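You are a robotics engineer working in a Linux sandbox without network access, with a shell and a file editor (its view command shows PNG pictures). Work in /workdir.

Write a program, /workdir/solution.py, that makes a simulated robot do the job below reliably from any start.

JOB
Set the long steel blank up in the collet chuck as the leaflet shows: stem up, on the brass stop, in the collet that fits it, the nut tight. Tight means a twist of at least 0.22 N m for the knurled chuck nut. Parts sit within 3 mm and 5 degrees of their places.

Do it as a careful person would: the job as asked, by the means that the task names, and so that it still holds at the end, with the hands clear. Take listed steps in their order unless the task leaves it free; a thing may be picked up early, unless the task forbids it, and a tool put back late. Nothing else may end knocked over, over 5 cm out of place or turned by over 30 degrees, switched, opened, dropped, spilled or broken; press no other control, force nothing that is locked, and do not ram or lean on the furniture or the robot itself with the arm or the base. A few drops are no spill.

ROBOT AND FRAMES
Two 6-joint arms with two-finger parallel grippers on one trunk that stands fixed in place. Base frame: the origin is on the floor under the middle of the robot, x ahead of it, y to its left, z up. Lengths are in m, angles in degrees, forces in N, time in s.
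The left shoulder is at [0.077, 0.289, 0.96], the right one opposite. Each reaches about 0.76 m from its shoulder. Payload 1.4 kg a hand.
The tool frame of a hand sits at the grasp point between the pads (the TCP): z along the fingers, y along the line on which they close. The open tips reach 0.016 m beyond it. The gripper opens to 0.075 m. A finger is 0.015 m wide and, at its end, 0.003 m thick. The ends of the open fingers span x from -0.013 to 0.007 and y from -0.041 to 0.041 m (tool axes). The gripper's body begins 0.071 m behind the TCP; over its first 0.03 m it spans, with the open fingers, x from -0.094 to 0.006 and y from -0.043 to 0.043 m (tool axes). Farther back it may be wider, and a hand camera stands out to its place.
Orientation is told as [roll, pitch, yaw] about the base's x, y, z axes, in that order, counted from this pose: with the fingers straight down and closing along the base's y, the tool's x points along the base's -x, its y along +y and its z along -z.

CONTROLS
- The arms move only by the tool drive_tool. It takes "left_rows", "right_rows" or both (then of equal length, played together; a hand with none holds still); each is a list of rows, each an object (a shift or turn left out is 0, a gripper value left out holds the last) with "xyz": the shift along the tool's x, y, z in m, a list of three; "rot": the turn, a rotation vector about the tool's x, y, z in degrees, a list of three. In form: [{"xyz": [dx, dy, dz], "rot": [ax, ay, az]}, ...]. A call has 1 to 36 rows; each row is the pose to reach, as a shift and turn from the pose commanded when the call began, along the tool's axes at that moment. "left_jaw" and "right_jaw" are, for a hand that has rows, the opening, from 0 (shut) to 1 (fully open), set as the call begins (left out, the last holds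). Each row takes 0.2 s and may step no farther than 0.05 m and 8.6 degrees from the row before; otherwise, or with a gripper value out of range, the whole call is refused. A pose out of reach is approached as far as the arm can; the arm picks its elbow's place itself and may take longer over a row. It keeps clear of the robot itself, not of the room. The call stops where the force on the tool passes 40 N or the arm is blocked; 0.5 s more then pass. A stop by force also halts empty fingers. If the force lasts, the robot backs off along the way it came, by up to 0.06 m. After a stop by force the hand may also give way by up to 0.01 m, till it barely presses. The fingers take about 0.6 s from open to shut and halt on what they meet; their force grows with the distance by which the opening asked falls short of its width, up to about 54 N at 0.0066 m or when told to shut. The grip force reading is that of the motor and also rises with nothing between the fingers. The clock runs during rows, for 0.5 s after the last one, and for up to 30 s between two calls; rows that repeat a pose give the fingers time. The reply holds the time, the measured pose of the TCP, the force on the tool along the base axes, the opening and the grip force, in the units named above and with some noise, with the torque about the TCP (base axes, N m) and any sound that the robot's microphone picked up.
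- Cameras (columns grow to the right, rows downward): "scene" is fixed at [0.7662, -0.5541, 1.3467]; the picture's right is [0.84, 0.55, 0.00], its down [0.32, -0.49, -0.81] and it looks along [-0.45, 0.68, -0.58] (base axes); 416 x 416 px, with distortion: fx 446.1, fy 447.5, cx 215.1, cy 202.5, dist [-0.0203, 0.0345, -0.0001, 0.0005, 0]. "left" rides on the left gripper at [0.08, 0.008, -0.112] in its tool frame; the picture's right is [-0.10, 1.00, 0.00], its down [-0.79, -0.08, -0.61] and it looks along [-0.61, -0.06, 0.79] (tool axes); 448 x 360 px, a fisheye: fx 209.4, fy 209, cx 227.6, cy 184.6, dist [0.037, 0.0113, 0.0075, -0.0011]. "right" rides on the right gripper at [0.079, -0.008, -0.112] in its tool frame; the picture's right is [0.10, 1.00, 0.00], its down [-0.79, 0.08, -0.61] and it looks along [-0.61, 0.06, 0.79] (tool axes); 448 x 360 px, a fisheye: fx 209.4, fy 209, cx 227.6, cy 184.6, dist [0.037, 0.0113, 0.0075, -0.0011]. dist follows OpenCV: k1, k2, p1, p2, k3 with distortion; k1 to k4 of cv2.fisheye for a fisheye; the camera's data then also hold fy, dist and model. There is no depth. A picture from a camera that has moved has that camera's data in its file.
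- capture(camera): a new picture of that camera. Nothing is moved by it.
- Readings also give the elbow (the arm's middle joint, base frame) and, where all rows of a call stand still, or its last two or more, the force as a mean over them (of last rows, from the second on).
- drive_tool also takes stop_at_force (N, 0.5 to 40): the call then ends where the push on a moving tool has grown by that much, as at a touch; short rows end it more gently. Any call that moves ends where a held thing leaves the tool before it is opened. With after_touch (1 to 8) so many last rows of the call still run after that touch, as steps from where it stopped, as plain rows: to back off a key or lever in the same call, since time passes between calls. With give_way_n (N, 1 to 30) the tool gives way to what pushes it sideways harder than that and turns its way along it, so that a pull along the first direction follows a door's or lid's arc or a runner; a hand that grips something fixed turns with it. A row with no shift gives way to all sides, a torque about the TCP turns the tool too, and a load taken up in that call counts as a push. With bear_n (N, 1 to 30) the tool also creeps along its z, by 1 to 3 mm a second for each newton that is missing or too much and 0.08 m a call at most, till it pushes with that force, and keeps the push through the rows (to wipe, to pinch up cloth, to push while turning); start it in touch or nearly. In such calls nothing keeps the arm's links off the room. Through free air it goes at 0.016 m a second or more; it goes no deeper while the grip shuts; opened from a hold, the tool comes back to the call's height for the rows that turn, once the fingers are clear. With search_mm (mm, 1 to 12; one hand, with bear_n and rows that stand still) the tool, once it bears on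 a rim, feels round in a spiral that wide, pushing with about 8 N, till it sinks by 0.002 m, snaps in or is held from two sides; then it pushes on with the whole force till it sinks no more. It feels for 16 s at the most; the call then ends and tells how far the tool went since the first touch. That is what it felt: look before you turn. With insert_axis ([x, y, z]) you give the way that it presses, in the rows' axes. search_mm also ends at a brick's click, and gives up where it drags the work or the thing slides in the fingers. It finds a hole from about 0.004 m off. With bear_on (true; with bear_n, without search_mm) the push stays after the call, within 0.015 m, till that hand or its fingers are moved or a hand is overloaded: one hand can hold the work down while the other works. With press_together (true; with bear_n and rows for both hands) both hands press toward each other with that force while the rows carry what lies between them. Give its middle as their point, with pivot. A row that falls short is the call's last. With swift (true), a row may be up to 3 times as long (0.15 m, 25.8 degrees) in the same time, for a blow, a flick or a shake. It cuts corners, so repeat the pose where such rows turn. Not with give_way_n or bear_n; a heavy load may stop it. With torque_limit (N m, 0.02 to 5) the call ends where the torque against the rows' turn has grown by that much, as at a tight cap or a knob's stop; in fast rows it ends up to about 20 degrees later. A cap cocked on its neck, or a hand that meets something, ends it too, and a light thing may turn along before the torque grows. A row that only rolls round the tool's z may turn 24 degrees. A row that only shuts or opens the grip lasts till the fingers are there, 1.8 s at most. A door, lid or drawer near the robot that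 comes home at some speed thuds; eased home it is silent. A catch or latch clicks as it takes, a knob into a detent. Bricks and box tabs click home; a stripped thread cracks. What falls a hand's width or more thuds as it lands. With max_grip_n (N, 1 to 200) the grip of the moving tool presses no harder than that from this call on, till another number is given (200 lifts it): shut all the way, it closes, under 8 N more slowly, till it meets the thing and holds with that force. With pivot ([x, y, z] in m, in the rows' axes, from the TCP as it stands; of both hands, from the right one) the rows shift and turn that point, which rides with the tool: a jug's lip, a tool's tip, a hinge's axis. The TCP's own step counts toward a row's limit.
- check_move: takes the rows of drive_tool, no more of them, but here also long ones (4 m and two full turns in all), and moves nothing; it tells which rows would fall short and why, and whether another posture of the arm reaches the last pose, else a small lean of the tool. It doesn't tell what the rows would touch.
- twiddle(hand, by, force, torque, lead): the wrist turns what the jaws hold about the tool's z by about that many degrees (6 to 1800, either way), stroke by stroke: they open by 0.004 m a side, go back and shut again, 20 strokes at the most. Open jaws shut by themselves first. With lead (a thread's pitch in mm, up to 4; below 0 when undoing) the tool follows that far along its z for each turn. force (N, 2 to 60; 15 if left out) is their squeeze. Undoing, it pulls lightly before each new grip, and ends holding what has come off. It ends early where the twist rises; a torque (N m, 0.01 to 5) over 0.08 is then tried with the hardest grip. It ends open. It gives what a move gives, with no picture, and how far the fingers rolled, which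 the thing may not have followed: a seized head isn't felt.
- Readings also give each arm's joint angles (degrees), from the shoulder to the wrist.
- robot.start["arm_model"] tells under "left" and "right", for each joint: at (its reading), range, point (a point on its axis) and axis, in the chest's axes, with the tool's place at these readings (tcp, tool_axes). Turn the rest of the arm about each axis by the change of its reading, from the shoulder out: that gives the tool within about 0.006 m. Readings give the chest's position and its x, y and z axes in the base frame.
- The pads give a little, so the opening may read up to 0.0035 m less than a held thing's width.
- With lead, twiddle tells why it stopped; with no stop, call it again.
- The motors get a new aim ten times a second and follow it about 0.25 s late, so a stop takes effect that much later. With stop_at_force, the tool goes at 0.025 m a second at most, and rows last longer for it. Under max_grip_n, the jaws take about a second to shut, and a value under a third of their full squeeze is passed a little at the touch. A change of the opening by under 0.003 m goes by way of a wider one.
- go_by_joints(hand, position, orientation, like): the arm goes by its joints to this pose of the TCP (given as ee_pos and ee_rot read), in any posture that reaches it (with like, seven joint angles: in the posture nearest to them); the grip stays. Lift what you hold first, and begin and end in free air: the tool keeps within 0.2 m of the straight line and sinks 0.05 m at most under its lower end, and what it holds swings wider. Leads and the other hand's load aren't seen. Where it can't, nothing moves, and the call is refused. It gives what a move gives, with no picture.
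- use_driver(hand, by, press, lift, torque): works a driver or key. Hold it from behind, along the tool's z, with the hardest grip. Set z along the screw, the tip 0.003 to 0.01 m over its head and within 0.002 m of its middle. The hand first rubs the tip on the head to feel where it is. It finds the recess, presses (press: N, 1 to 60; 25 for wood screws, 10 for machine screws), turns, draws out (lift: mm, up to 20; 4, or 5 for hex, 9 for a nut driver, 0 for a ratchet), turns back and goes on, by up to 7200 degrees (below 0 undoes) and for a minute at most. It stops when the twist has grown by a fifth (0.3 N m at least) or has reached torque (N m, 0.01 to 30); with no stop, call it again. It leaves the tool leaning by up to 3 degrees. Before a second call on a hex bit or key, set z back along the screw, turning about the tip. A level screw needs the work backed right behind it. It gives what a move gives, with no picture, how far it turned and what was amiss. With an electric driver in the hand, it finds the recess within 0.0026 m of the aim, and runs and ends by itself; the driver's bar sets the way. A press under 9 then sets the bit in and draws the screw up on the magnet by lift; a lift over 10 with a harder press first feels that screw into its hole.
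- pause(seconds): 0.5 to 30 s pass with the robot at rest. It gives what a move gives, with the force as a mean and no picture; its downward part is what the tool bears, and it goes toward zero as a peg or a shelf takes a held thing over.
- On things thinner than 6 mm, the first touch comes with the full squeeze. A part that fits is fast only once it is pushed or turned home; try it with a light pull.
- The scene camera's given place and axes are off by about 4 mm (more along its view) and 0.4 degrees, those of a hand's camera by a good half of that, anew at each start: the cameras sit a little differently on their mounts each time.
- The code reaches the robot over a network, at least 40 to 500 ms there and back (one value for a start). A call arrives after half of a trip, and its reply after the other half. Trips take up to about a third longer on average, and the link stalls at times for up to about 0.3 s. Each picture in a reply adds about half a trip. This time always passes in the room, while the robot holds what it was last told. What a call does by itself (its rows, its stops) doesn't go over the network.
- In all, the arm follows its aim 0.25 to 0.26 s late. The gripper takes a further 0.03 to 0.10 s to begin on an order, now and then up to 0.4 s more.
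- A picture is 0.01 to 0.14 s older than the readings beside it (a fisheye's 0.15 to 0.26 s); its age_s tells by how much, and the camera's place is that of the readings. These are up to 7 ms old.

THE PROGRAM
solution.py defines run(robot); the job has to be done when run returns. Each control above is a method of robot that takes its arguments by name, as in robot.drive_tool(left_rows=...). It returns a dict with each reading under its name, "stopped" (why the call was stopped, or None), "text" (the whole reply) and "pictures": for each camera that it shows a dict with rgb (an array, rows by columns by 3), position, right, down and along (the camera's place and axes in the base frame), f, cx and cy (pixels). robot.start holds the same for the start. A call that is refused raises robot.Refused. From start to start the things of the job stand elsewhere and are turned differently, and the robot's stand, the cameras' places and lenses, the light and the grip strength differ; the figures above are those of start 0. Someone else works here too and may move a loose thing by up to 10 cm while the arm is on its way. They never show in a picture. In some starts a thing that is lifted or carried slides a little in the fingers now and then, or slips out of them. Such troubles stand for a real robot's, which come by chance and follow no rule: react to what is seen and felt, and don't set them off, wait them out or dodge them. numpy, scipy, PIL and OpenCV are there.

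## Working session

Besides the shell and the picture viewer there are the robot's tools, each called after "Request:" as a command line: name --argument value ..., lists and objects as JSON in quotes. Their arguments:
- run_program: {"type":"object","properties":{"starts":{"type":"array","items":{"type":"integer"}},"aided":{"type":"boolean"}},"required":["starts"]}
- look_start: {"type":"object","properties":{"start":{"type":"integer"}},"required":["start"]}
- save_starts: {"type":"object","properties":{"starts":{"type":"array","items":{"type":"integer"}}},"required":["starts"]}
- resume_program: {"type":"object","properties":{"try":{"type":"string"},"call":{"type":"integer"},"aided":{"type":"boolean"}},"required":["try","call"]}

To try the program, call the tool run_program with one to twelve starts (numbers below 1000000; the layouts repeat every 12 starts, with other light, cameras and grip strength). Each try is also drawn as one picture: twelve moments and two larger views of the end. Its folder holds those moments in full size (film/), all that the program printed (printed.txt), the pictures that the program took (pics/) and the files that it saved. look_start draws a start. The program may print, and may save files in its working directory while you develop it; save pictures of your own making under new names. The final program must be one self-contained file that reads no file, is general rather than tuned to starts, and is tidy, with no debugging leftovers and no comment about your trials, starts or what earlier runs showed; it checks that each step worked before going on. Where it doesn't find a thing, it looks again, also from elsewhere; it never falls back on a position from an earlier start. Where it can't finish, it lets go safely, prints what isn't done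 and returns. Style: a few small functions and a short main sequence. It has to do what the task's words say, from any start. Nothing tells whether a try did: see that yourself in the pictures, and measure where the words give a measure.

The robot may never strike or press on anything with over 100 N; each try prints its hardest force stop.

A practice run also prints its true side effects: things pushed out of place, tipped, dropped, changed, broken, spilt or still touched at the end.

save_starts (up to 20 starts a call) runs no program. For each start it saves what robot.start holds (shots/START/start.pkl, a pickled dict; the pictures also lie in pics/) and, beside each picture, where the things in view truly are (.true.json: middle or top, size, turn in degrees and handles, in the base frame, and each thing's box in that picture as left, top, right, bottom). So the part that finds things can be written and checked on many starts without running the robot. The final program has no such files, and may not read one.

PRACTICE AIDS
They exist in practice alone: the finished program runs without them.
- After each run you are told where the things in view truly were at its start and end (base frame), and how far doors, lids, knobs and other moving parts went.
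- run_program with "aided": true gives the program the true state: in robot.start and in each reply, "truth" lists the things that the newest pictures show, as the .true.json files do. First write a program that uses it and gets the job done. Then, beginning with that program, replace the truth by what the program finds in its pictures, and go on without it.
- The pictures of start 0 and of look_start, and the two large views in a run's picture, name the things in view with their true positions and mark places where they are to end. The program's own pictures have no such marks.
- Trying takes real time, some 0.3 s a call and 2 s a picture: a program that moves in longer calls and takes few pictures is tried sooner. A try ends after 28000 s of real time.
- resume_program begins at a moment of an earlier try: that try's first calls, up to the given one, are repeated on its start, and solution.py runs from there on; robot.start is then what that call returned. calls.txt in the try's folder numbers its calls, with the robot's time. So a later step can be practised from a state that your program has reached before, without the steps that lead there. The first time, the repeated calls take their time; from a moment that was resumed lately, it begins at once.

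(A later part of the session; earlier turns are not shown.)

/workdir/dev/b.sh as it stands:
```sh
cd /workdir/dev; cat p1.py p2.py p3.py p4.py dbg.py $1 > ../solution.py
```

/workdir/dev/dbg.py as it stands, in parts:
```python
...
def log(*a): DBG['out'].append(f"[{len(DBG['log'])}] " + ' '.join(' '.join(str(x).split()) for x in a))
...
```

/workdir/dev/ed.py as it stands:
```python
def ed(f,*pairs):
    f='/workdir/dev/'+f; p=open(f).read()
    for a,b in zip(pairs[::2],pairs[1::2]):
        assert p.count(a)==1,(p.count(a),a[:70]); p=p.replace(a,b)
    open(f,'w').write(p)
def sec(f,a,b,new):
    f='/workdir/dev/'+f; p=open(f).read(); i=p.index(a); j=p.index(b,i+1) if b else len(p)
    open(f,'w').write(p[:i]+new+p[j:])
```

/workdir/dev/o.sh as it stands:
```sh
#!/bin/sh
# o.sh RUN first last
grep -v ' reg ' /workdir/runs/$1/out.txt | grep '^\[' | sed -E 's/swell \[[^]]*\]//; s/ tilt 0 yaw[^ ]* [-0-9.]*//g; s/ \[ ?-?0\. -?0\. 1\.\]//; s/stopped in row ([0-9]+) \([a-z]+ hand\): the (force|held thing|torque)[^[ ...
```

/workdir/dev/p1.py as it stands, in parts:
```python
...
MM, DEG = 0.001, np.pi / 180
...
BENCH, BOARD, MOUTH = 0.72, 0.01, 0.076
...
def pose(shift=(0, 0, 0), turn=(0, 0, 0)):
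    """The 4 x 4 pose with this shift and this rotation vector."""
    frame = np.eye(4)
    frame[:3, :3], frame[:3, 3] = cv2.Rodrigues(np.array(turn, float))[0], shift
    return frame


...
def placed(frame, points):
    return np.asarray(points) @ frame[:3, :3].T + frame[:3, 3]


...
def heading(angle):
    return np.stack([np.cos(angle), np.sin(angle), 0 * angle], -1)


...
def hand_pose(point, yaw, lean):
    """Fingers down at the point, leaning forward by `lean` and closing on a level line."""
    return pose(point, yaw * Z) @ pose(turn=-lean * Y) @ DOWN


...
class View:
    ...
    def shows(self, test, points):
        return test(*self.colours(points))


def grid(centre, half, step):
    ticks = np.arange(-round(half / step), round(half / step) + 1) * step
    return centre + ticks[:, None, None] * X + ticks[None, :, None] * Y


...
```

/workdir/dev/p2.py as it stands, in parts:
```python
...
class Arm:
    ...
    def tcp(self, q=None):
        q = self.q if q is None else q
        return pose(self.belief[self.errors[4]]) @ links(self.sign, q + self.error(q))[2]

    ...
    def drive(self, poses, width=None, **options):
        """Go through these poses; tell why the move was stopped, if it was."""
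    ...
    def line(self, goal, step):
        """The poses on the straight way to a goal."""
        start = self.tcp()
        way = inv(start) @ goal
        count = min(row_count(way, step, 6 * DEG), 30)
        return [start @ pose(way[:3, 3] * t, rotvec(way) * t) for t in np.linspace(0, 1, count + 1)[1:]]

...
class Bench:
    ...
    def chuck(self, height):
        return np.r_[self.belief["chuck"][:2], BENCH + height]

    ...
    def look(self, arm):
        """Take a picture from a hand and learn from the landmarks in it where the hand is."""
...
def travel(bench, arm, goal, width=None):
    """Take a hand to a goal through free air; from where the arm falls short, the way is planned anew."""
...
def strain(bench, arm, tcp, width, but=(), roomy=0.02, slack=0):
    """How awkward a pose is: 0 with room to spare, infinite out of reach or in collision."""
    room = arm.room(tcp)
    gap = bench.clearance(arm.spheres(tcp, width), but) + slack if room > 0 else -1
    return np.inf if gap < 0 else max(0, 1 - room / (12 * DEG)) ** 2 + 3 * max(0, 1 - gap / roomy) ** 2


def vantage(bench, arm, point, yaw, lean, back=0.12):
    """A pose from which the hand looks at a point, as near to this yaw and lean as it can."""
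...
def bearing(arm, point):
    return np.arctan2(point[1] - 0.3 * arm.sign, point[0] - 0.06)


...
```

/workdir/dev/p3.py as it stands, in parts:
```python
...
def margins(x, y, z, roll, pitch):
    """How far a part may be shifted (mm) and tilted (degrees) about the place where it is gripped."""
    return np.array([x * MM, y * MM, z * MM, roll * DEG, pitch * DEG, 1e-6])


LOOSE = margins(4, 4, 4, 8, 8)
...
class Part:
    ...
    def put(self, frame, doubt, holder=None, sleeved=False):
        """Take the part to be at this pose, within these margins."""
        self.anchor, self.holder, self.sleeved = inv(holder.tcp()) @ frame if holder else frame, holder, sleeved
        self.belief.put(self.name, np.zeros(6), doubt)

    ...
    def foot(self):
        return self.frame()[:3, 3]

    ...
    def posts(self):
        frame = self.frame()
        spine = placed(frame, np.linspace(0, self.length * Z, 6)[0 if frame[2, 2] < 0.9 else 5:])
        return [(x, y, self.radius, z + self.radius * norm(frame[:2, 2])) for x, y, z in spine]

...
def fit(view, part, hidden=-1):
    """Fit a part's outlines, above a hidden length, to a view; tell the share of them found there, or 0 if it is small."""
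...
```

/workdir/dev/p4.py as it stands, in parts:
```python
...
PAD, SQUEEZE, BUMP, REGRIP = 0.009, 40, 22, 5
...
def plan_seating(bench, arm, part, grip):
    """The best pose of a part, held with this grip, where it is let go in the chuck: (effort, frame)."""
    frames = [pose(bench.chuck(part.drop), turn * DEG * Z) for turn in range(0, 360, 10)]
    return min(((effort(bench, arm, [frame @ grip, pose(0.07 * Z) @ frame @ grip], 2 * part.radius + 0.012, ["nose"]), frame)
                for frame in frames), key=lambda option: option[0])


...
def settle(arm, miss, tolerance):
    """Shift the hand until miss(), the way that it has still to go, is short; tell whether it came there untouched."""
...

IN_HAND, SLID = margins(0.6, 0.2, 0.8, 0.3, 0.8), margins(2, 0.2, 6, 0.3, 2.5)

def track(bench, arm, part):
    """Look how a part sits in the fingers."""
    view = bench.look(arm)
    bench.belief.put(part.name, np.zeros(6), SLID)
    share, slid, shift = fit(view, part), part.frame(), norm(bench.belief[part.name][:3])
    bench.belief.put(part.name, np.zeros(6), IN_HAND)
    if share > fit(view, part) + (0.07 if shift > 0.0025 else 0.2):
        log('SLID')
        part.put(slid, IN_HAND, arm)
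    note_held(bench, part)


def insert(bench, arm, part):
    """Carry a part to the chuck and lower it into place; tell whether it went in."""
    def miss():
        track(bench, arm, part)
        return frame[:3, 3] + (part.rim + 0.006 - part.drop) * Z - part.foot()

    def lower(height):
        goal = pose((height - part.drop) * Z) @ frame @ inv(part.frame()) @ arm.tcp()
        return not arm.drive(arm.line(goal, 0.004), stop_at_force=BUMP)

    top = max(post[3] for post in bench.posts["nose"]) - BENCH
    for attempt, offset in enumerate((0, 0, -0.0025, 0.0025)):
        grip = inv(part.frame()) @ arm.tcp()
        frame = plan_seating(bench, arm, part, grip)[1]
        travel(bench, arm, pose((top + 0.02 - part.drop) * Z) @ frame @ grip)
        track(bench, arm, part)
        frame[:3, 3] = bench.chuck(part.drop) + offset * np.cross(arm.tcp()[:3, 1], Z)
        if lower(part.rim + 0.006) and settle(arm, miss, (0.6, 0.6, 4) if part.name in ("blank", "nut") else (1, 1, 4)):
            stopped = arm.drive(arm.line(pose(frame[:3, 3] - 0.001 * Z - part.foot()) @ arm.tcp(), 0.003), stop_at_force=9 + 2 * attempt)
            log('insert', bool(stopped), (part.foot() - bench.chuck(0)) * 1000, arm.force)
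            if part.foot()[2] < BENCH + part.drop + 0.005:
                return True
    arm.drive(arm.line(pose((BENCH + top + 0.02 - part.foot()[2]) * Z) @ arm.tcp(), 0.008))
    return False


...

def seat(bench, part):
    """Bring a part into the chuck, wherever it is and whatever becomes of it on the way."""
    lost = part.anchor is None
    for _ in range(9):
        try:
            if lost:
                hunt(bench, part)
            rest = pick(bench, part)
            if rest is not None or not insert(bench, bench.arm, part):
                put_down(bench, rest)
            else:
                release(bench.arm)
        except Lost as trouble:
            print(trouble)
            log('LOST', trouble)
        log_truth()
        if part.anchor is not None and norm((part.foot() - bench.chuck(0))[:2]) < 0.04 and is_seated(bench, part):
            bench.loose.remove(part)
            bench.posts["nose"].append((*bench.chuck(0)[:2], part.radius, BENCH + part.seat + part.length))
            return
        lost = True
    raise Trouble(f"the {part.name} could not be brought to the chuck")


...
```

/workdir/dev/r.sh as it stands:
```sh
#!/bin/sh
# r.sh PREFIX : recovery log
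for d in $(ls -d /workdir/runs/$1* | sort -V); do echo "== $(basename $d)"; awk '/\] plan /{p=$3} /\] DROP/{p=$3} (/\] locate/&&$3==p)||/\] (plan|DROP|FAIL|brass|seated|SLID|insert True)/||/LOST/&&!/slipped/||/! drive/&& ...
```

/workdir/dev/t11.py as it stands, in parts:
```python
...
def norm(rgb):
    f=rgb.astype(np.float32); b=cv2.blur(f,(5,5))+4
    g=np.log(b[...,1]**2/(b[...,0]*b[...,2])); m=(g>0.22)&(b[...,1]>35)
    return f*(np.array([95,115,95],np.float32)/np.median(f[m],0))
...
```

```bash
cd /workdir/dev; grep -n 'hidden=-1\|part.likeness(view)\|sleeved' p3.py p4.py | cut -c1-150; cat > t50.py <<'E'
import glob,re,numpy as np
R={}
for d in sorted(glob.glob('/workdir/runs/02[0-8]*/out.txt')):
    for l in open(d):
        if '] plan' in l: part=l.split()[2]
        if '] insert' in l:
            e=np.array(re.search(r'e \[(.*?)\]',l).group(1).split(),float)
            if e[2]<dict(stop=66,collet=56,blank=54,nut=70)[part]+5: R.setdefault(part,[]).append(round(float(np.hypot(*e[:2])),1))
for k in R: print(k,len(R[k]),np.median(R[k]),sorted(R[k])[-6:])
E
python3 t50.py
```

```text
p3.py:84:        self.anchor, self.holder, self.fallen, self.sleeved = None, None, False, False
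p3.py:87:    def put(self, frame, doubt, holder=None, sleeved=False):
p3.py:89:        self.anchor, self.holder, self.sleeved = inv(holder.tcp()) @ frame if holder else frame, holder, sleeved
p3.py:197:def fit(view, part, hidden=-1):
p3.py:200:    outlines = part.outlines + part.sleeve[1:] if part.sleeved else part.outlines
p3.py:235:        part.put(frame, margins(4, 4, 4, 1.5, 1.5), sleeved=True)
p3.py:247:    before, sleeved = part.anchor if part.anchor is None else part.frame(), part.sleeved
p3.py:256:        part.put(before, LOOSE, sleeved=sleeved)
p4.py:121:    if fit(view, part) + part.likeness(view) < 0.5:
stop 54 0.7 [1.6, 1.6, 1.6, 1.9, 1.9, 2.9]
collet 51 0.6 [1.2, 1.3, 1.3, 1.4, 1.5, 1.6]
blank 46 0.8500000000000001 [1.5, 1.6, 1.7, 1.7, 1.9, 6.5]
nut 46 0.6 [1.4, 1.4, 1.6, 1.7, 1.8, 2.0]
```

```bash
cd /workdir/dev; cat ../runs/02[78]*/out.txt | awk '/stroke plan/{p=1} /cpu/{p=0} p&&/fit nut/{print $4}' | sort -n | awk '{a[NR]=$1} END{print NR, a[1], a[int(NR*.05)], a[int(NR/2)]}'; cat ../runs/02[678]*/out.txt | awk '/\] brass/{printf "%.2f ", $3}'; echo; sh o.sh 027_start30 | awk '/plan blank/{p=1} /plan nut/{p=0} p' | grep -v 'conform\|miss\|spot\|fit_views\|fit nut' | sed 's/yaw.*//' | sed -n '1,45p'
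```

```text
202 0.54 0.57 0.65
1.00 0.00 1.00 1.00 1.00 1.00 1.00 1.00 1.00 1.00 1.00 1.00 1.00 1.00 1.00 1.00 1.00 1.00 1.00 1.00 1.00 1.00 1.00 1.00 1.00 1.00 1.00 1.00 1.00 1.00 1.00 
[93] plan blank left 0 [0.5 0.5] [ 3.52 67.78 43.19 66.7 -0.71 -80.01] roll 0 spare 18 
[98] fit blank 0.57 mid [559. 365. 768.3] d [ 0.8 -2.9 -4.2 -0.9 0.6]  blank:[573. 371. 772.]
[101] fit blank 0.59 mid [559.2 366.1 769.1] d [ 1. -2. -3.4 -0.5 0.6]  blank:[573. 371. 772.]
[104] fit blank 0.74 mid [559. 366.6 770.9] d [ 0.8 -1.5 -1.6 -0.3 0.6]  blank:[573. 371. 772.]
[107] fit blank 0.76 mid [558.8 366.7 771.3] d [ 0.6 -1.3 -1.2 -0.3 0.6]  blank:[573. 371. 772.]
[108] width 11.1
[113] fit blank 0.7 mid [348. 322.6 869.8] d [ 0.3 0. 0.2 -0.1 0.5]  blank:[362. 326. 870.]
[113] fit blank 0.72 mid [347.9 322.6 869.9] d [ 0.2 0. 0.3 -0.1 0.4]  blank:[362. 326. 870.]
[113] held blank err [ 0.8 1.3 -0.1] tilt 0.3 0 foot [ 2.8 -0.6 107.4]
[116] fit blank 0.67 mid [343.9 323.3 853.5] d [-0.3 0.2 -0.4 0.1 3.4]  blank:[358. 326. 855.] tilt 1 
[116] fit blank 0.57 mid [344.7 323.2 854.3] d [ 0.2 0.1 0.3 -0.1 0.4]  blank:[358. 326. 855.] tilt 1 
[116] SLID
[116] held blank err [ 0.8 2. -1.5] tilt 2.9 1 foot [-3.4 0.5 91.1]
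[119] fit blank 0.63 mid [346.9 323.7 853.1] d [-0.4 0.1 -1.1 0.2 3.8]  blank:[363. 327. 855.] tilt 1 
[119] fit blank 0.52 mid [348.5 323.5 854.3] d [ 0.6 -0.1 0.2 -0.1 -1. ]  blank:[363. 327. 855.] tilt 1 
[119] SLID
[119] held blank err [-1.2 1.3 -1.9] tilt 6.5 1 foot [-3. 0.9 90.8]
[122] fit blank 0.63 mid [349.1 323.8 852.5] d [-0. 0. -1.4 0.1 3.3]  blank:[365. 327. 856.] tilt 1 
[122] fit blank 0.56 mid [349.5 323.8 853.7] d [-0. 0. -0.2 0. 0.1]  blank:[365. 327. 856.] tilt 1 
[122] held blank err [-0.6 1.4 -2.3] tilt 6.6 1 foot [-0.5 1.1 91.5]
[125] fit blank 0.61 mid [349.6 323.1 852.7] d [-0.3 0.2 -1.9 0.2 4.8]  blank:[366. 326. 857.] tilt 1 
[125] fit blank 0.55 mid [350.8 322.9 854.4] d [ 0.1 -0. -0.1 -0.1 -0.4]  blank:[366. 326. 857.] tilt 1 
[125] held blank err [-0.3 1.5 -2.6] tilt 6.0 1 foot [ 1.3 0.1 92.1]
[128] fit blank 0.58 mid [348.8 323. 853.2] d [-0.3 0.2 -1. 0.2 3. ]  blank:[365. 326. 857.] tilt 1 
[128] fit blank 0.56 mid [349.2 322.8 854. ] d [-0.2 0. -0.2 -0. 0.5]  blank:[365. 326. 857.] tilt 1 
[128] held blank err [-1. 1.4 -3. ] tilt 7.1 1 foot [-1.2 -0. 91.8]
[129] ! drive_tool STOP(6 force) 
[129] insert True [-1.19 -0.4 83.57] [-1.3 -0.2 0.7]
[132] fit blank 0.59 mid [345.2 322.9 868.4] d [ 0.4 -0. -0.3 -0.1 -0.7]  blank:[360. 326. 871.] tilt 8 
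[132] fit blank 0.61 mid [344.7 322.9 868.5] d [-0. 0. -0.2 0. 0. ]  blank:[360. 326. 871.] tilt 8 
[132] held blank err [-0.5 1.6 -2.5] tilt 0.6 8 foot [ -0.1 0.2 106. ]
[135] fit blank 0.63 mid [343.9 323.2 852.7] d [-0.5 0.1 -1.2 0.2 3.5]  blank:[360. 326. 857.] tilt 7 
[135] fit blank 0.58 mid [344.7 323. 853.9] d [-0.1 -0. -0.1 -0. 0.1]  blank:[360. 326. 857.] tilt 7 
[135] held blank err [-0.5 1.7 -3.1] tilt 0.2 7 foot [-0.7 0. 91.4]
[138] fit blank 0.63 mid [344.6 323.3 852.2] d [-0.4 0.1 -1.6 0.1 4.3]  blank:[361. 326. 857.] tilt 7 
[138] fit blank 0.58 mid [345.5 323.2 853.7] d [ 0. 0. -0.1 -0.1 0. ]  blank:[361. 326. 857.] tilt 7 
[138] held blank err [-0.7 1.8 -3.3] tilt 0.1 7 foot [ 0.3 0.1 91.2]
[139] ! drive_tool STOP(6 force) 
[139] insert True [ 0.78 -0.19 82.85] [-0.8 0.4 0.8]
[142] fit blank 0.66 mid [345.1 323.2 868.2] d [ 0.3 -0.1 -0.2 -0. -0.8]  blank:[360. 326. 871.] tilt 7 
[142] fit blank 0.6 mid [344.8 323.2 868.2] d [ 0.1 -0. -0.2 -0. -0.3]  blank:[360. 326. 871.] tilt 7 
[142] held blank err [-0.4 1.9 -2.8] tilt 0.2 7 foot [ -0.1 0.2 105.7]
[145] fit blank 0.61 mid [342.5 323.2 853.5] d [-0.4 0.1 -0.8 0.2 2.2]  blank:[358. 326. 857.] tilt 7 
[145] fit blank 0.59 mid [342.5 323.2 854.1] d [-0.5 0.1 -0.2 0.1 1. ]  blank:[358. 326. 857.] tilt 7 
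[145] held blank err [-0.8 1.8 -2.9] tilt 1.2 7 foot [-3.6 0.2 91.6]
```

```bash
cd /workdir/dev; for d in ../runs/02[0-8]*; do [ -f $d/out.txt ] && awk -v r=$(basename $d) '/\] SLID/{s=1; a=p2; b=p1} s&&/\] held/{sub(/mid \[[^]]*\]/,"",a); sub(/swell.*/,"",a); split(b,B," "); h=$0; sub(/.*err/,"",h); sub(/foot.*/,"",h); print r, a, B[4], "|", h; s=0} {p2=p1; p1=$0}' $d/out.txt; done
```

```text
020_start2 [162] fit nut 0.74  d [-0.1 -0. -0.1 0. -2.3]  0.63 |  [ 0.2 0.8 -0.5] tilt 1.2 2 
020_start6 [57] fit stop 0.95  d [-0.2 0. -0.9 0. -0.2]  0.86 |  [ 0.7 1.1 -1.1] tilt 0.2 1 
020_start7 [172] fit nut 0.79  d [-0. -0.1 -0.2 0. -2.1]  0.72 |  [-0.5 0.6 -0.6] tilt 2.1 1 
022_start12 [251] fit nut 0.8  d [ 0.6 -0.1 -0.2 0. -3.9]  0.72 |  [ 0.5 0.8 -0.1] tilt 2.6 1 
022_start16 [85] reg l 145 0.8 0.3 [ 0. 0. -0.5] 0.71 |  [1.5 2.4 0.8] tilt 6.3 1 
022_start16 [218] fit nut 0.71  d [ 0.1 -0. -0.3 -0. -2.3]  0.62 |  [0.5 0.2 0.5] tilt 1.5 1 
026_start16 [101] fit stop 0.69  d [-0.7 -0.3 0.6 -0.1 2.7]  0.56 |  [0.6 0.9 0. ] tilt 2.6 180 
026_start17 [114] reg r 12456 1.9 0.2 [ 1.1 -0.9 -0.6] 0.67 |  [-1.1 2.8 -1. ] tilt 8.6 179 
026_start20 [126] reg r 1456 2.4 0.2 [ 1.8 -1.1 -0.3] 0.76 |  [-0.4 3. -1.9] tilt 8.8 1 
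026_start24 [178] reg r 1245 1.9 0.3 [ 1.2 -0.8 -0.7] 0.76 |  [-0.1 1.9 -1.7] tilt 8.2 1 
027_start26 [78] fit stop 0.83  d [-0.1 0. 0.2 0. 0.7]  0.75 |  [ 1.1 -0.4 0.6] tilt 1.0 0 
027_start26 [191] fit nut 0.82  d [ 1.6 -0.1 0.5 -0. -2.9]  0.74 |  [-0.2 0.6 0.5] tilt 3.0 0 
027_start27 [85] fit stop 0.8  d [ 1.7 -0. 2.2 -0. 3.5]  0.5 |  [-0.1 -0.2 -0.6] tilt 3.5 0 
027_start28 [140] fit blank 0.8  d [-0.9 -0.1 -0.2 -0.1 3. ]  0.73 |  [-1.3 -1.8 1.3] tilt 2.7 1 
027_start28 [153] fit blank 0.87  d [ 0.4 0. 0.2 0. -2.7]  0.78 |  [-0.7 -1.3 1.1] tilt 1.6 2 
027_start29 [81] fit stop 0.91  d [-0. -0.2 0.2 -0. 1.1]  0.83 |  [ 0.5 -0.6 0.1] tilt 0.9 1 
027_start30 [116] fit blank 0.67  d [-0.3 0.2 -0.4 0.1 3.4]  0.57 |  [ 0.8 2. -1.5] tilt 2.9 1 
027_start30 [119] fit blank 0.63  d [-0.4 0.1 -1.1 0.2 3.8]  0.52 |  [-1.2 1.3 -1.9] tilt 6.5 1 
027_start30 [148] fit blank 0.64  d [-0.3 0.1 -1.1 0.2 2.9]  0.56 |  [-1.1 1.9 -3.7] tilt 3.0 7 
027_start31 [211] fit nut 0.75  d [-0.4 0.1 0. -0.1 -2.4]  0.67 |  [-0.5 -0.4 1.1] tilt 1.0 2 
027_start32 [114] fit collet 0.74  d [ 1. -0. -0.5 0.1 2.4]  0.64 |  [ 0.6 1. -0.7] tilt 2.2 0 
027_start33 [445] fit collet 0.4  d [ 0.8 -0. 3. 0. -2.3]  0.35 |  [ 5. -5.7 -4. ] tilt 14.6 62 
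027_start34 [56] fit stop 0.95  d [ 0.1 0. 0.6 -0. 0.2]  0.86 |  [-0.5 -0.2 0.6] tilt 0.3 0 
027_start34 [189] fit nut 0.75  d [ 0.7 0. -0.8 -0.1 1.6]  0.67 |  [ 0.8 0.7 -0.1] tilt 1.6 0 
027_start35 [174] fit blank 0.85  d [-0.8 0.1 1.2 0. 2.3]  0.77 |  [ 3. 1.1 -1.3] tilt 2.4 1 
027_start36 [145] fit blank 0.57  d [ -0.4 -0.2 -15.7 0.1 -0.9]  0.32 |  [-1.2 -2.4 2.3] tilt 1.4 1 
028_start37 [232] fit blank 0.62  d [ -0.7 0. -14.3 -0. -0.1]  0.41 |  [0.2 0.4 0.8] tilt 0.5 1 
028_start44 [268] fit blank 0.63  d [ -1.6 -0.1 -14.2 -0.1 2.2]  0.47 |  [1.6 0.8 0. ] tilt 1.9 1 
```

```bash
cd /workdir/dev; python3 - <<'E'
from ed import *
ed('p4.py',
'margins(2, 0.2, 6, 0.3, 2.5)','margins(1.5, 0.2, 6, 0.3, 1.5)',
'if share > fit(view, part) + (0.07 if shift > 0.0025 else 0.2):','if share > fit(view, part) + 0.07 and shift > 0.0025:')
sec('p4.py','def insert(','def seat(bench, part)','''def push_in(arm, part, aim, force):
    """Lower a part's foot to a point in the chuck; tell whether it came there. Where the blank's foot is stopped and
    the hand gives way sideways, the blank has turned in the fingers."""
    stopped = arm.drive(arm.line(pose(aim - 0.001 * Z - part.foot()) @ arm.tcp(), 0.003), stop_at_force=force)
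    log('insert', bool(stopped), (part.foot() - np.r_[part.belief['chuck'][:2], BENCH]) * 1000, arm.force)
    miss = placed(inv(part.frame()), aim)
    if part.name == "blank" and miss[2] < -0.02 and abs(miss[0]) > 0.003:
        part.anchor = part.anchor @ pose(part.grip * Z, -miss[0] / part.grip * Y) @ pose(-part.grip * Z)
    return miss[2] > -0.005 and norm(miss[:2]) < 0.004


def insert(bench, arm, part):
    """Carry a part to the chuck and lower it into place; tell whether it went in."""
    def miss():
        track(bench, arm, part)
        return frame[:3, 3] + (part.rim + 0.006 - part.drop) * Z - part.foot()

    top = max(post[3] for post in bench.posts["nose"]) - BENCH
    for attempt, offset in enumerate((0, 0, 0.0025, -0.0025)):
        grip = inv(part.frame()) @ arm.tcp()
        frame = plan_seating(bench, arm, part, grip)[1]
        travel(bench, arm, pose((top + 0.02 - part.drop) * Z) @ frame @ grip)
        track(bench, arm, part)
        frame[:3, 3] = bench.chuck(part.drop) + offset * np.cross(arm.tcp()[:3, 1], Z)
        over_rim = pose((part.rim + 0.006 - part.drop) * Z) @ frame @ inv(part.frame()) @ arm.tcp()
        if (not arm.drive(arm.line(over_rim, 0.004), stop_at_force=BUMP)
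                and settle(arm, miss, (0.6, 0.6, 4) if part.name in ("blank", "nut") else (1, 1, 4))
                and push_in(arm, part, frame[:3, 3], 9 + 2 * attempt)):
            return True
    arm.drive(arm.line(pose((BENCH + top + 0.02 - part.foot()[2]) * Z) @ arm.tcp(), 0.008))
    return False


def seat_error(view, part):
    """How far over its seat a view shows a part in the chuck; infinite if it is not there."""
    before, hidden = part.frame(), -1 if part.name == "nut" else part.rim - part.seat
    part.put(pose(np.r_[part.belief["chuck"][:2], BENCH + part.seat]), margins(0.1, 0.1, 4, 2, 2))
    error = part.foot()[2] - BENCH - part.seat if fit(view, part, hidden) > 0.48 else np.inf
    log('seated?', part.name, round(error * 1000, 1))
    part.put(before, LOOSE)
    return error


def is_seated(bench, part):
    """Look whether a part sits in the chuck, from up to three sides. The stop shows only from right above."""
    arm, yaw = bench.arm, bearing(bench.arm, bench.chuck(0))
    if part.name == "stop":
        goals = sorted((hand_pose(bench.chuck(0.1) + 0.06 * heading(yaw + turn * DEG), yaw + turn * DEG, lean * DEG)
                        for turn in range(-110, 111, 10) for lean in (-10, 0, 10)), key=lambda goal: strain(bench, arm, goal, 0.05))
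    else:
        goals = [vantage(bench, arm, bench.chuck(0.085), yaw + turn * DEG, 25 * DEG, 0.08) for turn in (0, 30, -30)]
    for goal in goals[:3]:
        travel(bench, arm, goal, 0.05)
        view = bench.look(arm)
        if part.name == "stop":
            seated = view.shows(is_brass, grid(bench.chuck(0.05), 0.004, MM)).mean() > 0.5
            log('brass', seated)
        else:
            seated = abs(seat_error(view, part)) < 0.004
        if seated:
            return True
    return False


''')
E
sh b.sh; python3 -c "
import sys; sys.path.insert(0,'/workdir'); import solution"
```

```text
(no output)
```

```bash
cd /workdir/dev; python3 - <<'E'
from ed import *
ed('p4.py','    for goal in goals[:3]:\n','    for goal in [goal for goal in goals[:3] if goal is not None]:\n')
E
sh b.sh; grep -c 'def push_in' ../solution.py; python3 -c "
import sys; sys.path.insert(0,'/workdir'); import solution"
```

```text
1
```

Request:
run_program --starts '[33,43,30,35,48,49,50,51,52,53,54,55]' --aided true

```text
start 33: the program ran to its end; ended at 538 s after 289 calls; force stops 0; side effects: none; picture: runs/029_start33/film.png
truly, at the start (base frame, m): depth stop middle [0.494, 0.047, 0.735], turned -75.0 degrees; red-ringed collet middle [0.395, 0.13, 0.738], turned 58.0 degrees; long steel blank middle [0.587, 0.038, 0.772], turned -43.0 degrees; knurled chuck nut middle [0.685, -0.032, 0.733], turned 93.0 degrees; yellow-ringed collet middle [0.277, 0.117, 0.748], turned -45.0 degrees; blue-ringed collet middle [0.364, 0.204, 0.748], turned -45.0 degrees; collet board middle [0.32, 0.16, 0.729], turned -45.0 degrees; collet chuck leaflet middle [0.598, 0.213, 0.867], turned -44.0 degrees; round nozzle middle [0.574, -0.185, 0.746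], turned -45.0 degrees; chuck parts board middle [0.542, -0.01, 0.732], turned -43.0 degrees; coolant valve fitting middle [0.634, -0.125, 0.759], turned -45.0 degrees; two-way branch middle [0.625, -0.236, 0.752], turned -45.0 degrees; hose board middle [0.631, -0.179, 0.73], turned -45.0 degrees; short hose piece middle [0.689, -0.173, 0.751], turned -45.0 degrees
truly, at the end (base frame, m): red-ringed collet middle [0.395, 0.009, 0.788], turned -3.0 degrees; long steel blank middle [0.395, 0.009, 0.812], turned -54.0 degrees; knurled chuck nut middle [0.395, 0.009, 0.797], turned 95.0 degrees; blue-ringed collet middle [0.364, 0.204, 0.748], turned -45.0 degrees; yellow-ringed collet middle [0.277, 0.117, 0.748], turned -45.0 degrees; collet board middle [0.32, 0.16, 0.729], turned -45.0 degrees
The nut went down by 5.1 mm and bore 0.46 N m.

start 43: the program ran to its end; ended at 540 s after 263 calls; force stops 0; side effects: none; picture: runs/029_start43/film.png
truly, at the start (base frame, m): depth stop middle [0.373, -0.068, 0.735], turned -21.0 degrees; red-ringed collet middle [0.425, 0.209, 0.738], turned -24.0 degrees; long steel blank middle [0.599, -0.009, 0.772], turned -50.0 degrees; knurled chuck nut middle [0.473, 0.155, 0.733], turned -70.0 degrees; yellow-ringed collet middle [0.277, 0.117, 0.748], turned -45.0 degrees; blue-ringed collet middle [0.364, 0.204, 0.748], turned -45.0 degrees; collet board middle [0.32, 0.16, 0.729], turned -45.0 degrees; collet chuck leaflet middle [0.609, 0.198, 0.867], turned -46.0 degrees; chuck parts board middle [0.548, -0.052, 0.732], turned -50.0 degrees; round nozzle middle [0.574, -0.185, 0.746], turned -45.0 degrees
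truly, at the end (base frame, m): long steel blank middle [0.396, 0.009, 0.812], turned -39.0 degrees; knurled chuck nut middle [0.395, 0.009, 0.797], turned -86.0 degrees; blue-ringed collet middle [0.364, 0.204, 0.748], turned -45.0 degrees; collet board middle [0.32, 0.16, 0.729], turned -45.0 degrees; yellow-ringed collet middle [0.277, 0.117, 0.748], turned -45.0 degrees
The nut went down by 3.9 mm and bore 0.71 N m.

start 30: the program ran to its end; ended at 406 s after 229 calls; force stops 0; side effects: none; picture: runs/029_start30/film.png
truly, at the start (base frame, m): depth stop middle [0.423, 0.444, 0.735], turned 109.0 degrees; red-ringed collet middle [0.427, 0.238, 0.738], turned -17.0 degrees; long steel blank middle [0.573, 0.371, 0.772], turned -38.0 degrees; knurled chuck nut middle [0.266, 0.356, 0.733], turned -51.0 degrees; yellow-ringed collet middle [0.241, 0.435, 0.748], turned -45.0 degrees; collet board middle [0.285, 0.479, 0.729], turned -45.0 degrees; blue-ringed collet middle [0.329, 0.522, 0.748], turned -45.0 degrees; collet chuck leaflet middle [0.565, 0.533, 0.867], turned -45.0 degrees; chuck parts board middle [0.533, 0.318, 0.732], turned -38.0 degrees; round nozzle middle [0.539, 0.133, 0.746], turned -45.0 degrees; two-way branch middle [0.59, 0.082, 0.752], turned -45.0 degrees; coolant valve fitting middle [0.599, 0.193, 0.759], turned -45.0 degrees; hose board middle [0.596, 0.139, 0.73], turned -45.0 degrees
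truly, at the end (base frame, m): long steel blank middle [0.36, 0.327, 0.812], turned 42.0 degrees; knurled chuck nut middle [0.36, 0.327, 0.797], turned 179.0 degrees; yellow-ringed collet middle [0.241, 0.435, 0.748], turned -45.0 degrees; collet board middle [0.285, 0.479, 0.729], turned -45.0 degrees; blue-ringed collet middle [0.329, 0.522, 0.748], turned -45.0 degrees; collet chuck leaflet middle [0.565, 0.533, 0.867], turned -45.0 degrees; chuck parts board middle [0.533, 0.318, 0.732], turned -38.0 degrees
The nut went down by 3.5 mm and bore 0.42 N m.

start 35: the program ran to its end; ended at 493 s after 293 calls; force stops 0; side effects: none; picture: runs/029_start35/film.png
truly, at the start (base frame, m): depth stop middle [0.487, 0.136, 0.735], turned -63.0 degrees; red-ringed collet middle [0.561, 0.156, 0.738], turned -172.0 degrees; long steel blank middle [0.654, -0.087, 0.772], turned -84.0 degrees; knurled chuck nut middle [0.604, 0.038, 0.733], turned -17.0 degrees; yellow-ringed collet middle [0.478, 0.237, 0.748], turned -90.0 degrees; round nozzle middle [0.475, -0.187, 0.746], turned -90.0 degrees; two-way branch middle [0.475, -0.259, 0.752], turned -90.0 degrees; collet board middle [0.54, 0.237, 0.729], turned -90.0 degrees; coolant valve fitting middle [0.56, -0.187, 0.759], turned -90.0 degrees; hose board middle [0.52, -0.223, 0.73], turned -90.0 degrees; blue-ringed collet middle [0.602, 0.237, 0.748], turned -90.0 degrees; short hose piece middle [0.565, -0.259, 0.751], turned -90.0 degrees; chuck parts board middle [0.588, -0.094, 0.732], turned -84.0 degrees
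truly, at the end (base frame, m): long steel blank middle [0.486, 0.077, 0.812], turned -71.0 degrees; knurled chuck nut middle [0.486, 0.077, 0.796], turned -108.0 degrees; two-way branch middle [0.475, -0.259, 0.752], turned -90.0 degrees; yellow-ringed collet middle [0.478, 0.237, 0.748], turned -90.0 degrees; round nozzle middle [0.475, -0.187, 0.746], turned -90.0 degrees
the nut is not where it was
The nut went down by 3.9 mm and bore 0.44 N m.

start 48: the program ran to its end; ended at 618 s after 323 calls; force stops 0; side effects: none; picture: runs/029_start48/film.png
truly, at the start (base frame, m): depth stop middle [0.583, -0.093, 0.735], turned 144.0 degrees; red-ringed collet middle [0.455, 0.123, 0.738], turned -141.0 degrees; long steel blank middle [0.579, -0.004, 0.772], turned -38.0 degrees; knurled chuck nut middle [0.489, 0.046, 0.733], turned 11.0 degrees; yellow-ringed collet middle [0.277, 0.117, 0.748], turned -45.0 degrees; blue-ringed collet middle [0.364, 0.204, 0.748], turned -45.0 degrees; collet board middle [0.32, 0.16, 0.729], turned -45.0 degrees; collet chuck leaflet middle [0.606, 0.169, 0.867], turned -42.0 degrees; chuck parts board middle [0.538, -0.055, 0.732], turned -38.0 degrees; round nozzle middle [0.574, -0.185, 0.746], turned -45.0 degrees
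truly, at the end (base frame, m): long steel blank middle [0.395, 0.009, 0.812], turned -24.0 degrees; knurled chuck nut middle [0.395, 0.009, 0.797], turned -118.0 degrees; blue-ringed collet middle [0.364, 0.204, 0.748], turned -45.0 degrees; yellow-ringed collet middle [0.277, 0.117, 0.748], turned -45.0 degrees; collet board middle [0.32, 0.16, 0.729], turned -45.0 degrees
the collet slipped out of the fingers
The nut went down by 4.2 mm and bore 0.59 N m.

start 49: the program ran to its end; ended at 457 s after 268 calls; force stops 0; side effects: none; picture: runs/029_start49/film.png
truly, at the start (base frame, m): depth stop middle [0.46, 0.155, 0.735], turned 83.0 degrees; red-ringed collet middle [0.499, 0.024, 0.738], turned 103.0 degrees; long steel blank middle [0.602, -0.036, 0.772], turned -47.0 degrees; knurled chuck nut middle [0.577, 0.071, 0.733], turned -178.0 degrees; yellow-ringed collet middle [0.277, 0.117, 0.748], turned -45.0 degrees; blue-ringed collet middle [0.364, 0.204, 0.748], turned -45.0 degrees; collet board middle [0.32, 0.16, 0.729], turned -45.0 degrees; collet chuck leaflet middle [0.601, 0.215, 0.867], turned -45.0 degrees; chuck parts board middle [0.554, -0.081, 0.732], turned -47.0 degrees; round nozzle middle [0.574, -0.185, 0.746], turned -45.0 degrees; coolant valve fitting middle [0.634, -0.125, 0.759], turned -45.0 degrees; two-way branch middle [0.625, -0.236, 0.752], turned -45.0 degrees; hose board middle [0.631, -0.179, 0.73], turned -45.0 degrees
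truly, at the end (base frame, m): long steel blank middle [0.396, 0.009, 0.812], turned -37.0 degrees; knurled chuck nut middle [0.395, 0.009, 0.797], turned 148.0 degrees; blue-ringed collet middle [0.364, 0.204, 0.748], turned -45.0 degrees; yellow-ringed collet middle [0.277, 0.117, 0.748], turned -45.0 degrees; collet board middle [0.32, 0.16, 0.729], turned -45.0 degrees
the collet is not where it was
The nut went down by 4.2 mm and bore 0.54 N m.

start 50: the program ran to its end; ended at 495 s after 273 calls; force stops 0; side effects: none; picture: runs/029_start50/film.png
truly, at the start (base frame, m): depth stop middle [0.395, -0.088, 0.735], turned -100.0 degrees; red-ringed collet middle [0.499, -0.007, 0.738], turned -52.0 degrees; long steel blank middle [0.622, 0.001, 0.772], turned -41.0 degrees; knurled chuck nut middle [0.488, 0.143, 0.733], turned -172.0 degrees; yellow-ringed collet middle [0.277, 0.117, 0.748], turned -45.0 degrees; blue-ringed collet middle [0.364, 0.204, 0.748], turned -45.0 degrees; collet board middle [0.32, 0.16, 0.729], turned -45.0 degrees; collet chuck leaflet middle [0.606, 0.218, 0.867], turned -46.0 degrees; round nozzle middle [0.574, -0.185, 0.746], turned -45.0 degrees; chuck parts board middle [0.578, -0.049, 0.732], turned -41.0 degrees; coolant valve fitting middle [0.634, -0.125, 0.759], turned -45.0 degrees; two-way branch middle [0.625, -0.236, 0.752], turned -45.0 degrees; hose board middle [0.631, -0.179, 0.73], turned -45.0 degrees
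truly, at the end (base frame, m): long steel blank middle [0.396, 0.009, 0.812], turned -32.0 degrees; knurled chuck nut middle [0.395, 0.009, 0.797], turned -146.0 degrees; blue-ringed collet middle [0.364, 0.204, 0.748], turned -45.0 degrees; yellow-ringed collet middle [0.277, 0.117, 0.748], turned -45.0 degrees; collet board middle [0.32, 0.16, 0.729], turned -45.0 degrees
the stop is not where it was
The nut went down by 4.2 mm and bore 0.55 N m.

start 51: the program ran to its end; ended at 491 s after 280 calls; force stops 0; side effects: none; picture: runs/029_start51/film.png
truly, at the start (base frame, m): depth stop middle [0.69, -0.039, 0.735], turned 109.0 degrees; red-ringed collet middle [0.408, 0.145, 0.738], turned -157.0 degrees; long steel blank middle [0.593, -0.019, 0.772], turned -45.0 degrees; knurled chuck nut middle [0.503, 0.086, 0.733], turned 49.0 degrees; yellow-ringed collet middle [0.276, 0.117, 0.748], turned -45.0 degrees; blue-ringed collet middle [0.364, 0.204, 0.748], turned -45.0 degrees; collet board middle [0.32, 0.161, 0.729], turned -45.0 degrees; collet chuck leaflet middle [0.608, 0.178, 0.867], turned -47.0 degrees; chuck parts board middle [0.547, -0.066, 0.732], turned -45.0 degrees
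truly, at the end (base frame, m): long steel blank middle [0.395, 0.009, 0.812], turned -55.0 degrees; knurled chuck nut middle [0.395, 0.009, 0.797], turned 40.0 degrees; blue-ringed collet middle [0.364, 0.204, 0.748], turned -45.0 degrees; collet board middle [0.32, 0.161, 0.729], turned -45.0 degrees; yellow-ringed collet middle [0.276, 0.117, 0.748], turned -45.0 degrees
the nut is not where it was
The nut went down by 4.6 mm and bore 0.37 N m.

start 52: the program ran to its end; ended at 441 s after 245 calls; force stops 0; side effects: none; picture: runs/029_start52/film.png
truly, at the start (base frame, m): depth stop middle [0.571, 0.103, 0.735], turned 8.0 degrees; red-ringed collet middle [0.568, 0.183, 0.738], turned 120.0 degrees; long steel blank middle [0.624, -0.027, 0.772], turned -106.0 degrees; knurled chuck nut middle [0.433, 0.183, 0.738], turned 116.0 degrees; yellow-ringed collet middle [0.478, 0.287, 0.748], turned -90.0 degrees; collet board middle [0.54, 0.287, 0.729], turned -90.0 degrees; round nozzle middle [0.475, -0.137, 0.746], turned -90.0 degrees; blue-ringed collet middle [0.602, 0.287, 0.748], turned -90.0 degrees; two-way branch middle [0.475, -0.209, 0.752], turned -90.0 degrees; hose board middle [0.52, -0.173, 0.73], turned -90.0 degrees; coolant valve fitting middle [0.56, -0.137, 0.759], turned -90.0 degrees; chuck parts board middle [0.561, -0.009, 0.732], turned -106.0 degrees; short hose piece middle [0.565, -0.209, 0.751], turned -90.0 degrees; collet chuck leaflet middle [0.764, 0.122, 0.867], turned -87.0 degrees
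truly, at the end (base frame, m): red-ringed collet middle [0.486, 0.127, 0.788], turned 99.0 degrees; long steel blank middle [0.629, 0.046, 0.73], turned 130.0 degrees; knurled chuck nut middle [0.433, 0.183, 0.738], turned 116.0 degrees; yellow-ringed collet middle [0.478, 0.287, 0.748], turned -90.0 degrees; two-way branch middle [0.475, -0.209, 0.752], turned -90.0 degrees
the collet slipped out of the fingers
the collet slipped out of the fingers
the blank slipped out of the fingers
Stopped, since the blank is out of reach. Not done: the blank is not on the chuck, the nut is not on the chuck, the nut is not tight.

start 53: the program ran to its end; ended at 485 s after 260 calls; force stops 0; side effects: none; picture: runs/029_start53/film.png
truly, at the start (base frame, m): depth stop middle [0.447, -0.056, 0.735], turned -14.0 degrees; red-ringed collet middle [0.407, 0.113, 0.738], turned -1.0 degrees; long steel blank middle [0.575, -0.02, 0.772], turned -41.0 degrees; knurled chuck nut middle [0.469, 0.085, 0.733], turned 123.0 degrees; yellow-ringed collet middle [0.277, 0.117, 0.748], turned -45.0 degrees; blue-ringed collet middle [0.364, 0.204, 0.748], turned -45.0 degrees; collet board middle [0.32, 0.16, 0.729], turned -45.0 degrees; chuck parts board middle [0.532, -0.071, 0.732], turned -41.0 degrees; round nozzle middle [0.574, -0.185, 0.746], turned -45.0 degrees; collet chuck leaflet middle [0.623, 0.191, 0.867], turned -45.0 degrees; coolant valve fitting middle [0.634, -0.125, 0.759], turned -45.0 degrees; two-way branch middle [0.625, -0.236, 0.752], turned -45.0 degrees; hose board middle [0.631, -0.179, 0.73], turned -45.0 degrees; short hose piece middle [0.689, -0.173, 0.751], turned -45.0 degrees
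truly, at the end (base frame, m): long steel blank middle [0.395, 0.01, 0.812], turned -38.0 degrees; knurled chuck nut middle [0.395, 0.009, 0.796], turned 45.0 degrees; blue-ringed collet middle [0.364, 0.204, 0.748], turned -45.0 degrees; collet board middle [0.32, 0.16, 0.729], turned -45.0 degrees; yellow-ringed collet middle [0.277, 0.117, 0.748], turned -45.0 degrees
The nut went down by 4.7 mm and bore 0.46 N m.

start 54: the program ran to its end; ended at 457 s after 238 calls; force stops 0; side effects: none; picture: runs/029_start54/film.png
truly, at the start (base frame, m): depth stop middle [0.423, 0.444, 0.735], turned 109.0 degrees; red-ringed collet middle [0.427, 0.238, 0.738], turned -17.0 degrees; long steel blank middle [0.573, 0.371, 0.772], turned -38.0 degrees; knurled chuck nut middle [0.266, 0.356, 0.733], turned -50.0 degrees; yellow-ringed collet middle [0.241, 0.435, 0.748], turned -45.0 degrees; blue-ringed collet middle [0.329, 0.523, 0.748], turned -45.0 degrees; collet board middle [0.285, 0.479, 0.729], turned -45.0 degrees; collet chuck leaflet middle [0.565, 0.533, 0.867], turned -45.0 degrees; chuck parts board middle [0.533, 0.319, 0.732], turned -38.0 degrees; round nozzle middle [0.539, 0.133, 0.746], turned -45.0 degrees; two-way branch middle [0.59, 0.082, 0.752], turned -45.0 degrees; hose board middle [0.596, 0.139, 0.73], turned -45.0 degrees; coolant valve fitting middle [0.599, 0.193, 0.759], turned -45.0 degrees
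truly, at the end (base frame, m): long steel blank middle [0.36, 0.327, 0.812], turned 41.0 degrees; knurled chuck nut middle [0.36, 0.327, 0.797], turned 173.0 degrees; yellow-ringed collet middle [0.241, 0.435, 0.748], turned -45.0 degrees; collet board middle [0.285, 0.479, 0.729], turned -45.0 degrees; collet chuck leaflet middle [0.565, 0.533, 0.867], turned -45.0 degrees; chuck parts board middle [0.533, 0.319, 0.732], turned -38.0 degrees
The nut went down by 3.6 mm and bore 0.42 N m.

start 55: the program ran to its end; ended at 529 s after 257 calls; force stops 0; side effects: none; picture: runs/029_start55/film.png
truly, at the start (base frame, m): depth stop middle [0.373, -0.068, 0.735], turned -21.0 degrees; red-ringed collet middle [0.425, 0.209, 0.738], turned -24.0 degrees; long steel blank middle [0.599, -0.009, 0.772], turned -50.0 degrees; knurled chuck nut middle [0.473, 0.155, 0.733], turned -70.0 degrees; blue-ringed collet middle [0.364, 0.204, 0.748], turned -45.0 degrees; collet board middle [0.32, 0.161, 0.729], turned -45.0 degrees; yellow-ringed collet middle [0.276, 0.117, 0.748], turned -45.0 degrees; collet chuck leaflet middle [0.609, 0.198, 0.867], turned -46.0 degrees; chuck parts board middle [0.548, -0.052, 0.732], turned -50.0 degrees; round nozzle middle [0.574, -0.185, 0.746], turned -45.0 degrees; coolant valve fitting middle [0.634, -0.125, 0.759], turned -45.0 degrees
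truly, at the end (base frame, m): long steel blank middle [0.396, 0.009, 0.812], turned -40.0 degrees; knurled chuck nut middle [0.395, 0.009, 0.797], turned -96.0 degrees; blue-ringed collet middle [0.364, 0.204, 0.748], turned -45.0 degrees; collet board middle [0.32, 0.161, 0.729], turned -45.0 degrees; yellow-ringed collet middle [0.276, 0.117, 0.748], turned -45.0 degrees
The nut went down by 4.1 mm and bore 0.55 N m.
```

```bash
cd /workdir/dev; sh r.sh 029_start52; sh o.sh 029_start52 | awk '/plan blank/{p=1} p' | grep -v 'conform\|miss\|spot\|fit_views\|fit nut' | sed -n '4,24p'; cat t39.py; ls ../runs/029_start52 ../runs/029_start52/film
```

```text
== 029_start52
[33] plan stop left 20 [1.37 0.03] roll 0 spare 18 
[51] held stop err [0. 0.5 0.2] tilt 0.3 0
[61] brass True
[61] plan collet left 15 [1. 0.] roll 0 spare 18 
[96] locate collet 0.66 [578.1 203.6 730.6] [0.2 0.97 0.15] collet:[571. 205. 731.] tilt 81
[96] plan collet left -55 [7.01 2.73] roll 10 spare 18 
[133] locate collet 0.68 [576.3 201.8 731.2] [0.13 0.98 0.14] collet:[570. 204. 731.] tilt 81
[133] plan collet left -45 [6.03 2.43] roll 10 spare 18 
[152] held collet err [0.5 0.1 1.8] tilt 0.2 1
[166] seated? collet 0.1
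[166] plan blank right 40 [2.67 0. ] roll 0 spare 18 
[227] locate blank 0.42 [605.1 -1. 896.1] [ 0. -0.01 1. ] blank:[629. 46. 730.] tilt 100
[241] locate blank 0.41 [631. 45.8 728.8] [ 0.1 0.96 -0.25] blank:[629. 46. 730.] tilt 100
[202] fit blank 0.66 mid [625.4 -31.5 772.1] d [-4.5 -3.8 -0.2 0.4 0.3]  blank:[624. -27. 772.]
[205] fit blank 0.68 mid [625.3 -31.8 772.2] d [-4.7 -4.1 -0.1 0.4 0.2]  blank:[624. -27. 772.]
[208] fit blank 0.63 mid [625.1 -31.9 772.4] d [-4.8 -4.2 0.1 0.4 0.2]  blank:[624. -27. 772.]
[211] fit blank 0.64 mid [625.1 -32.1 772.4] d [-4.8 -4.4 0.2 0.4 0.2]  blank:[624. -27. 772.]
[212] width 11.0
[214] ! drive_tool STOP(8 held thing) 
[215] LOST the blank slipped out of the fingers
[215] truth stop:[486. 127. 755.] collet:[486. 127. 788.] blank:[629. 46. 730.] tilt 100 yaw 130.0 nut:[433. 183. 738.] tilt 16 yaw 116.0
[227] fit blank 0.5 mid [716.5 259.7 774.3] d [-4. 5.7 1.7 -8.7 -7.7]  blank:[629. 46. 730.] tilt 100 yaw 130.0
[227] fit blank 0.36 mid [717. 260.3 774.5] d [ -2.9 6.7 1.9 -11.9 -2.4]  blank:[629. 46. 730.] tilt 100 yaw 130.0
[227] fit blank 0.22 mid [722.4 263.1 773.4] d [ 2.1 9.4 0.8 -10.6 -5.6]  blank:[629. 46. 730.] tilt 100 yaw 130.0
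[227] fit blank 0.5 mid [716.6 259.9 774.6] d [ 0. 0.1 0.3 0.7 -1.2]  blank:[629. 46. 730.] tilt 100 yaw 130.0
[227] fit blank 0.31 mid [717.3 260.7 774.6] d [ 1.4 1.2 0.3 -2.7 4.6]  blank:[629. 46. 730.] tilt 100 yaw 130.0
[227] fit blank 0.16 mid [723. 263.6 773.9] d [ 6.7 4.2 -0.7 -1.9 1.5]  blank:[629. 46. 730.] tilt 100 yaw 130.0
[227] fit blank 0.4 mid [723.6 45.2 766.5] d [ 2.2 2.9 3.9 6.1 -9.7]  blank:[629. 46. 730.] tilt 100 yaw 130.0
[227] fit blank 0.18 mid [720.7 43.4 768.9] d [-0.4 1.3 6.3 5. -8.5]  blank:[629. 46. 730.] tilt 100 yaw 130.0
[227] fit blank 0.36 mid [722.5 43.7 769.5] d [ 1.2 1.4 6.8 6.8 -9.2]  blank:[629. 46. 730.] tilt 100 yaw 130.0
[227] fit blank 0.22 mid [730.8 280.8 769.9] d [-1. -0.8 -2.6 0.4 4.2]  blank:[629. 46. 730.] tilt 100 yaw 130.0
[227] fit blank 0.43 mid [729.1 282.8 771.1] d [-3.2 1.2 -1.4 -0.1 -0.1]  blank:[629. 46. 730.] tilt 100 yaw 130.0
[227] fit blank 0.23 mid [725.2 279.5 773.8] d [-6.7 -1.9 1.3 -1.1 2.2]  blank:[629. 46. 730.] tilt 100 yaw 130.0
[227] fit blank 0.85 mid [638.3 46.5 722.4] d [ 2.9 -1.3 -3.1 3.3 -6.8]  blank:[629. 46. 730.] tilt 100 yaw 130.0
from t36 import *
import time
for a in sys.argv[1:]:
    run,call,name=a.split(':'); b,V,L,v=setup(run,int(call))
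    part=[p for p in b.loose if p.name==name][0]; b.loose=b.loose[b.loose.index(part):]
    part.put([f for f in v.r['fits'] if f[0]==name][-1][1],LOOSE); t=time.time(); S.DBG['out']=['']
    try: plan_grip(b,part)
    except Trouble as e: print(e,{(a.side,l):round(c[0],1) for (a,l),c in holds(b,part,part.frame()).items()},len(free_spots(b,part)))
    print(a,S.DBG['out'][-1][9:].replace('array',''),round(time.time()-t,1),flush=True)
../runs/029_start52:
calls.txt
film
film.png
log.pkl
out.txt
pics
printed.txt
solution.py

../runs/029_start52/film:
00_0s.png
01_19s.png
02_44s.png
03_71s.png
04_94s.png
05_120s.png
06_153s.png
07_199s.png
08_250s.png
09_296s.png
10_365s.png
11_441s.png
```

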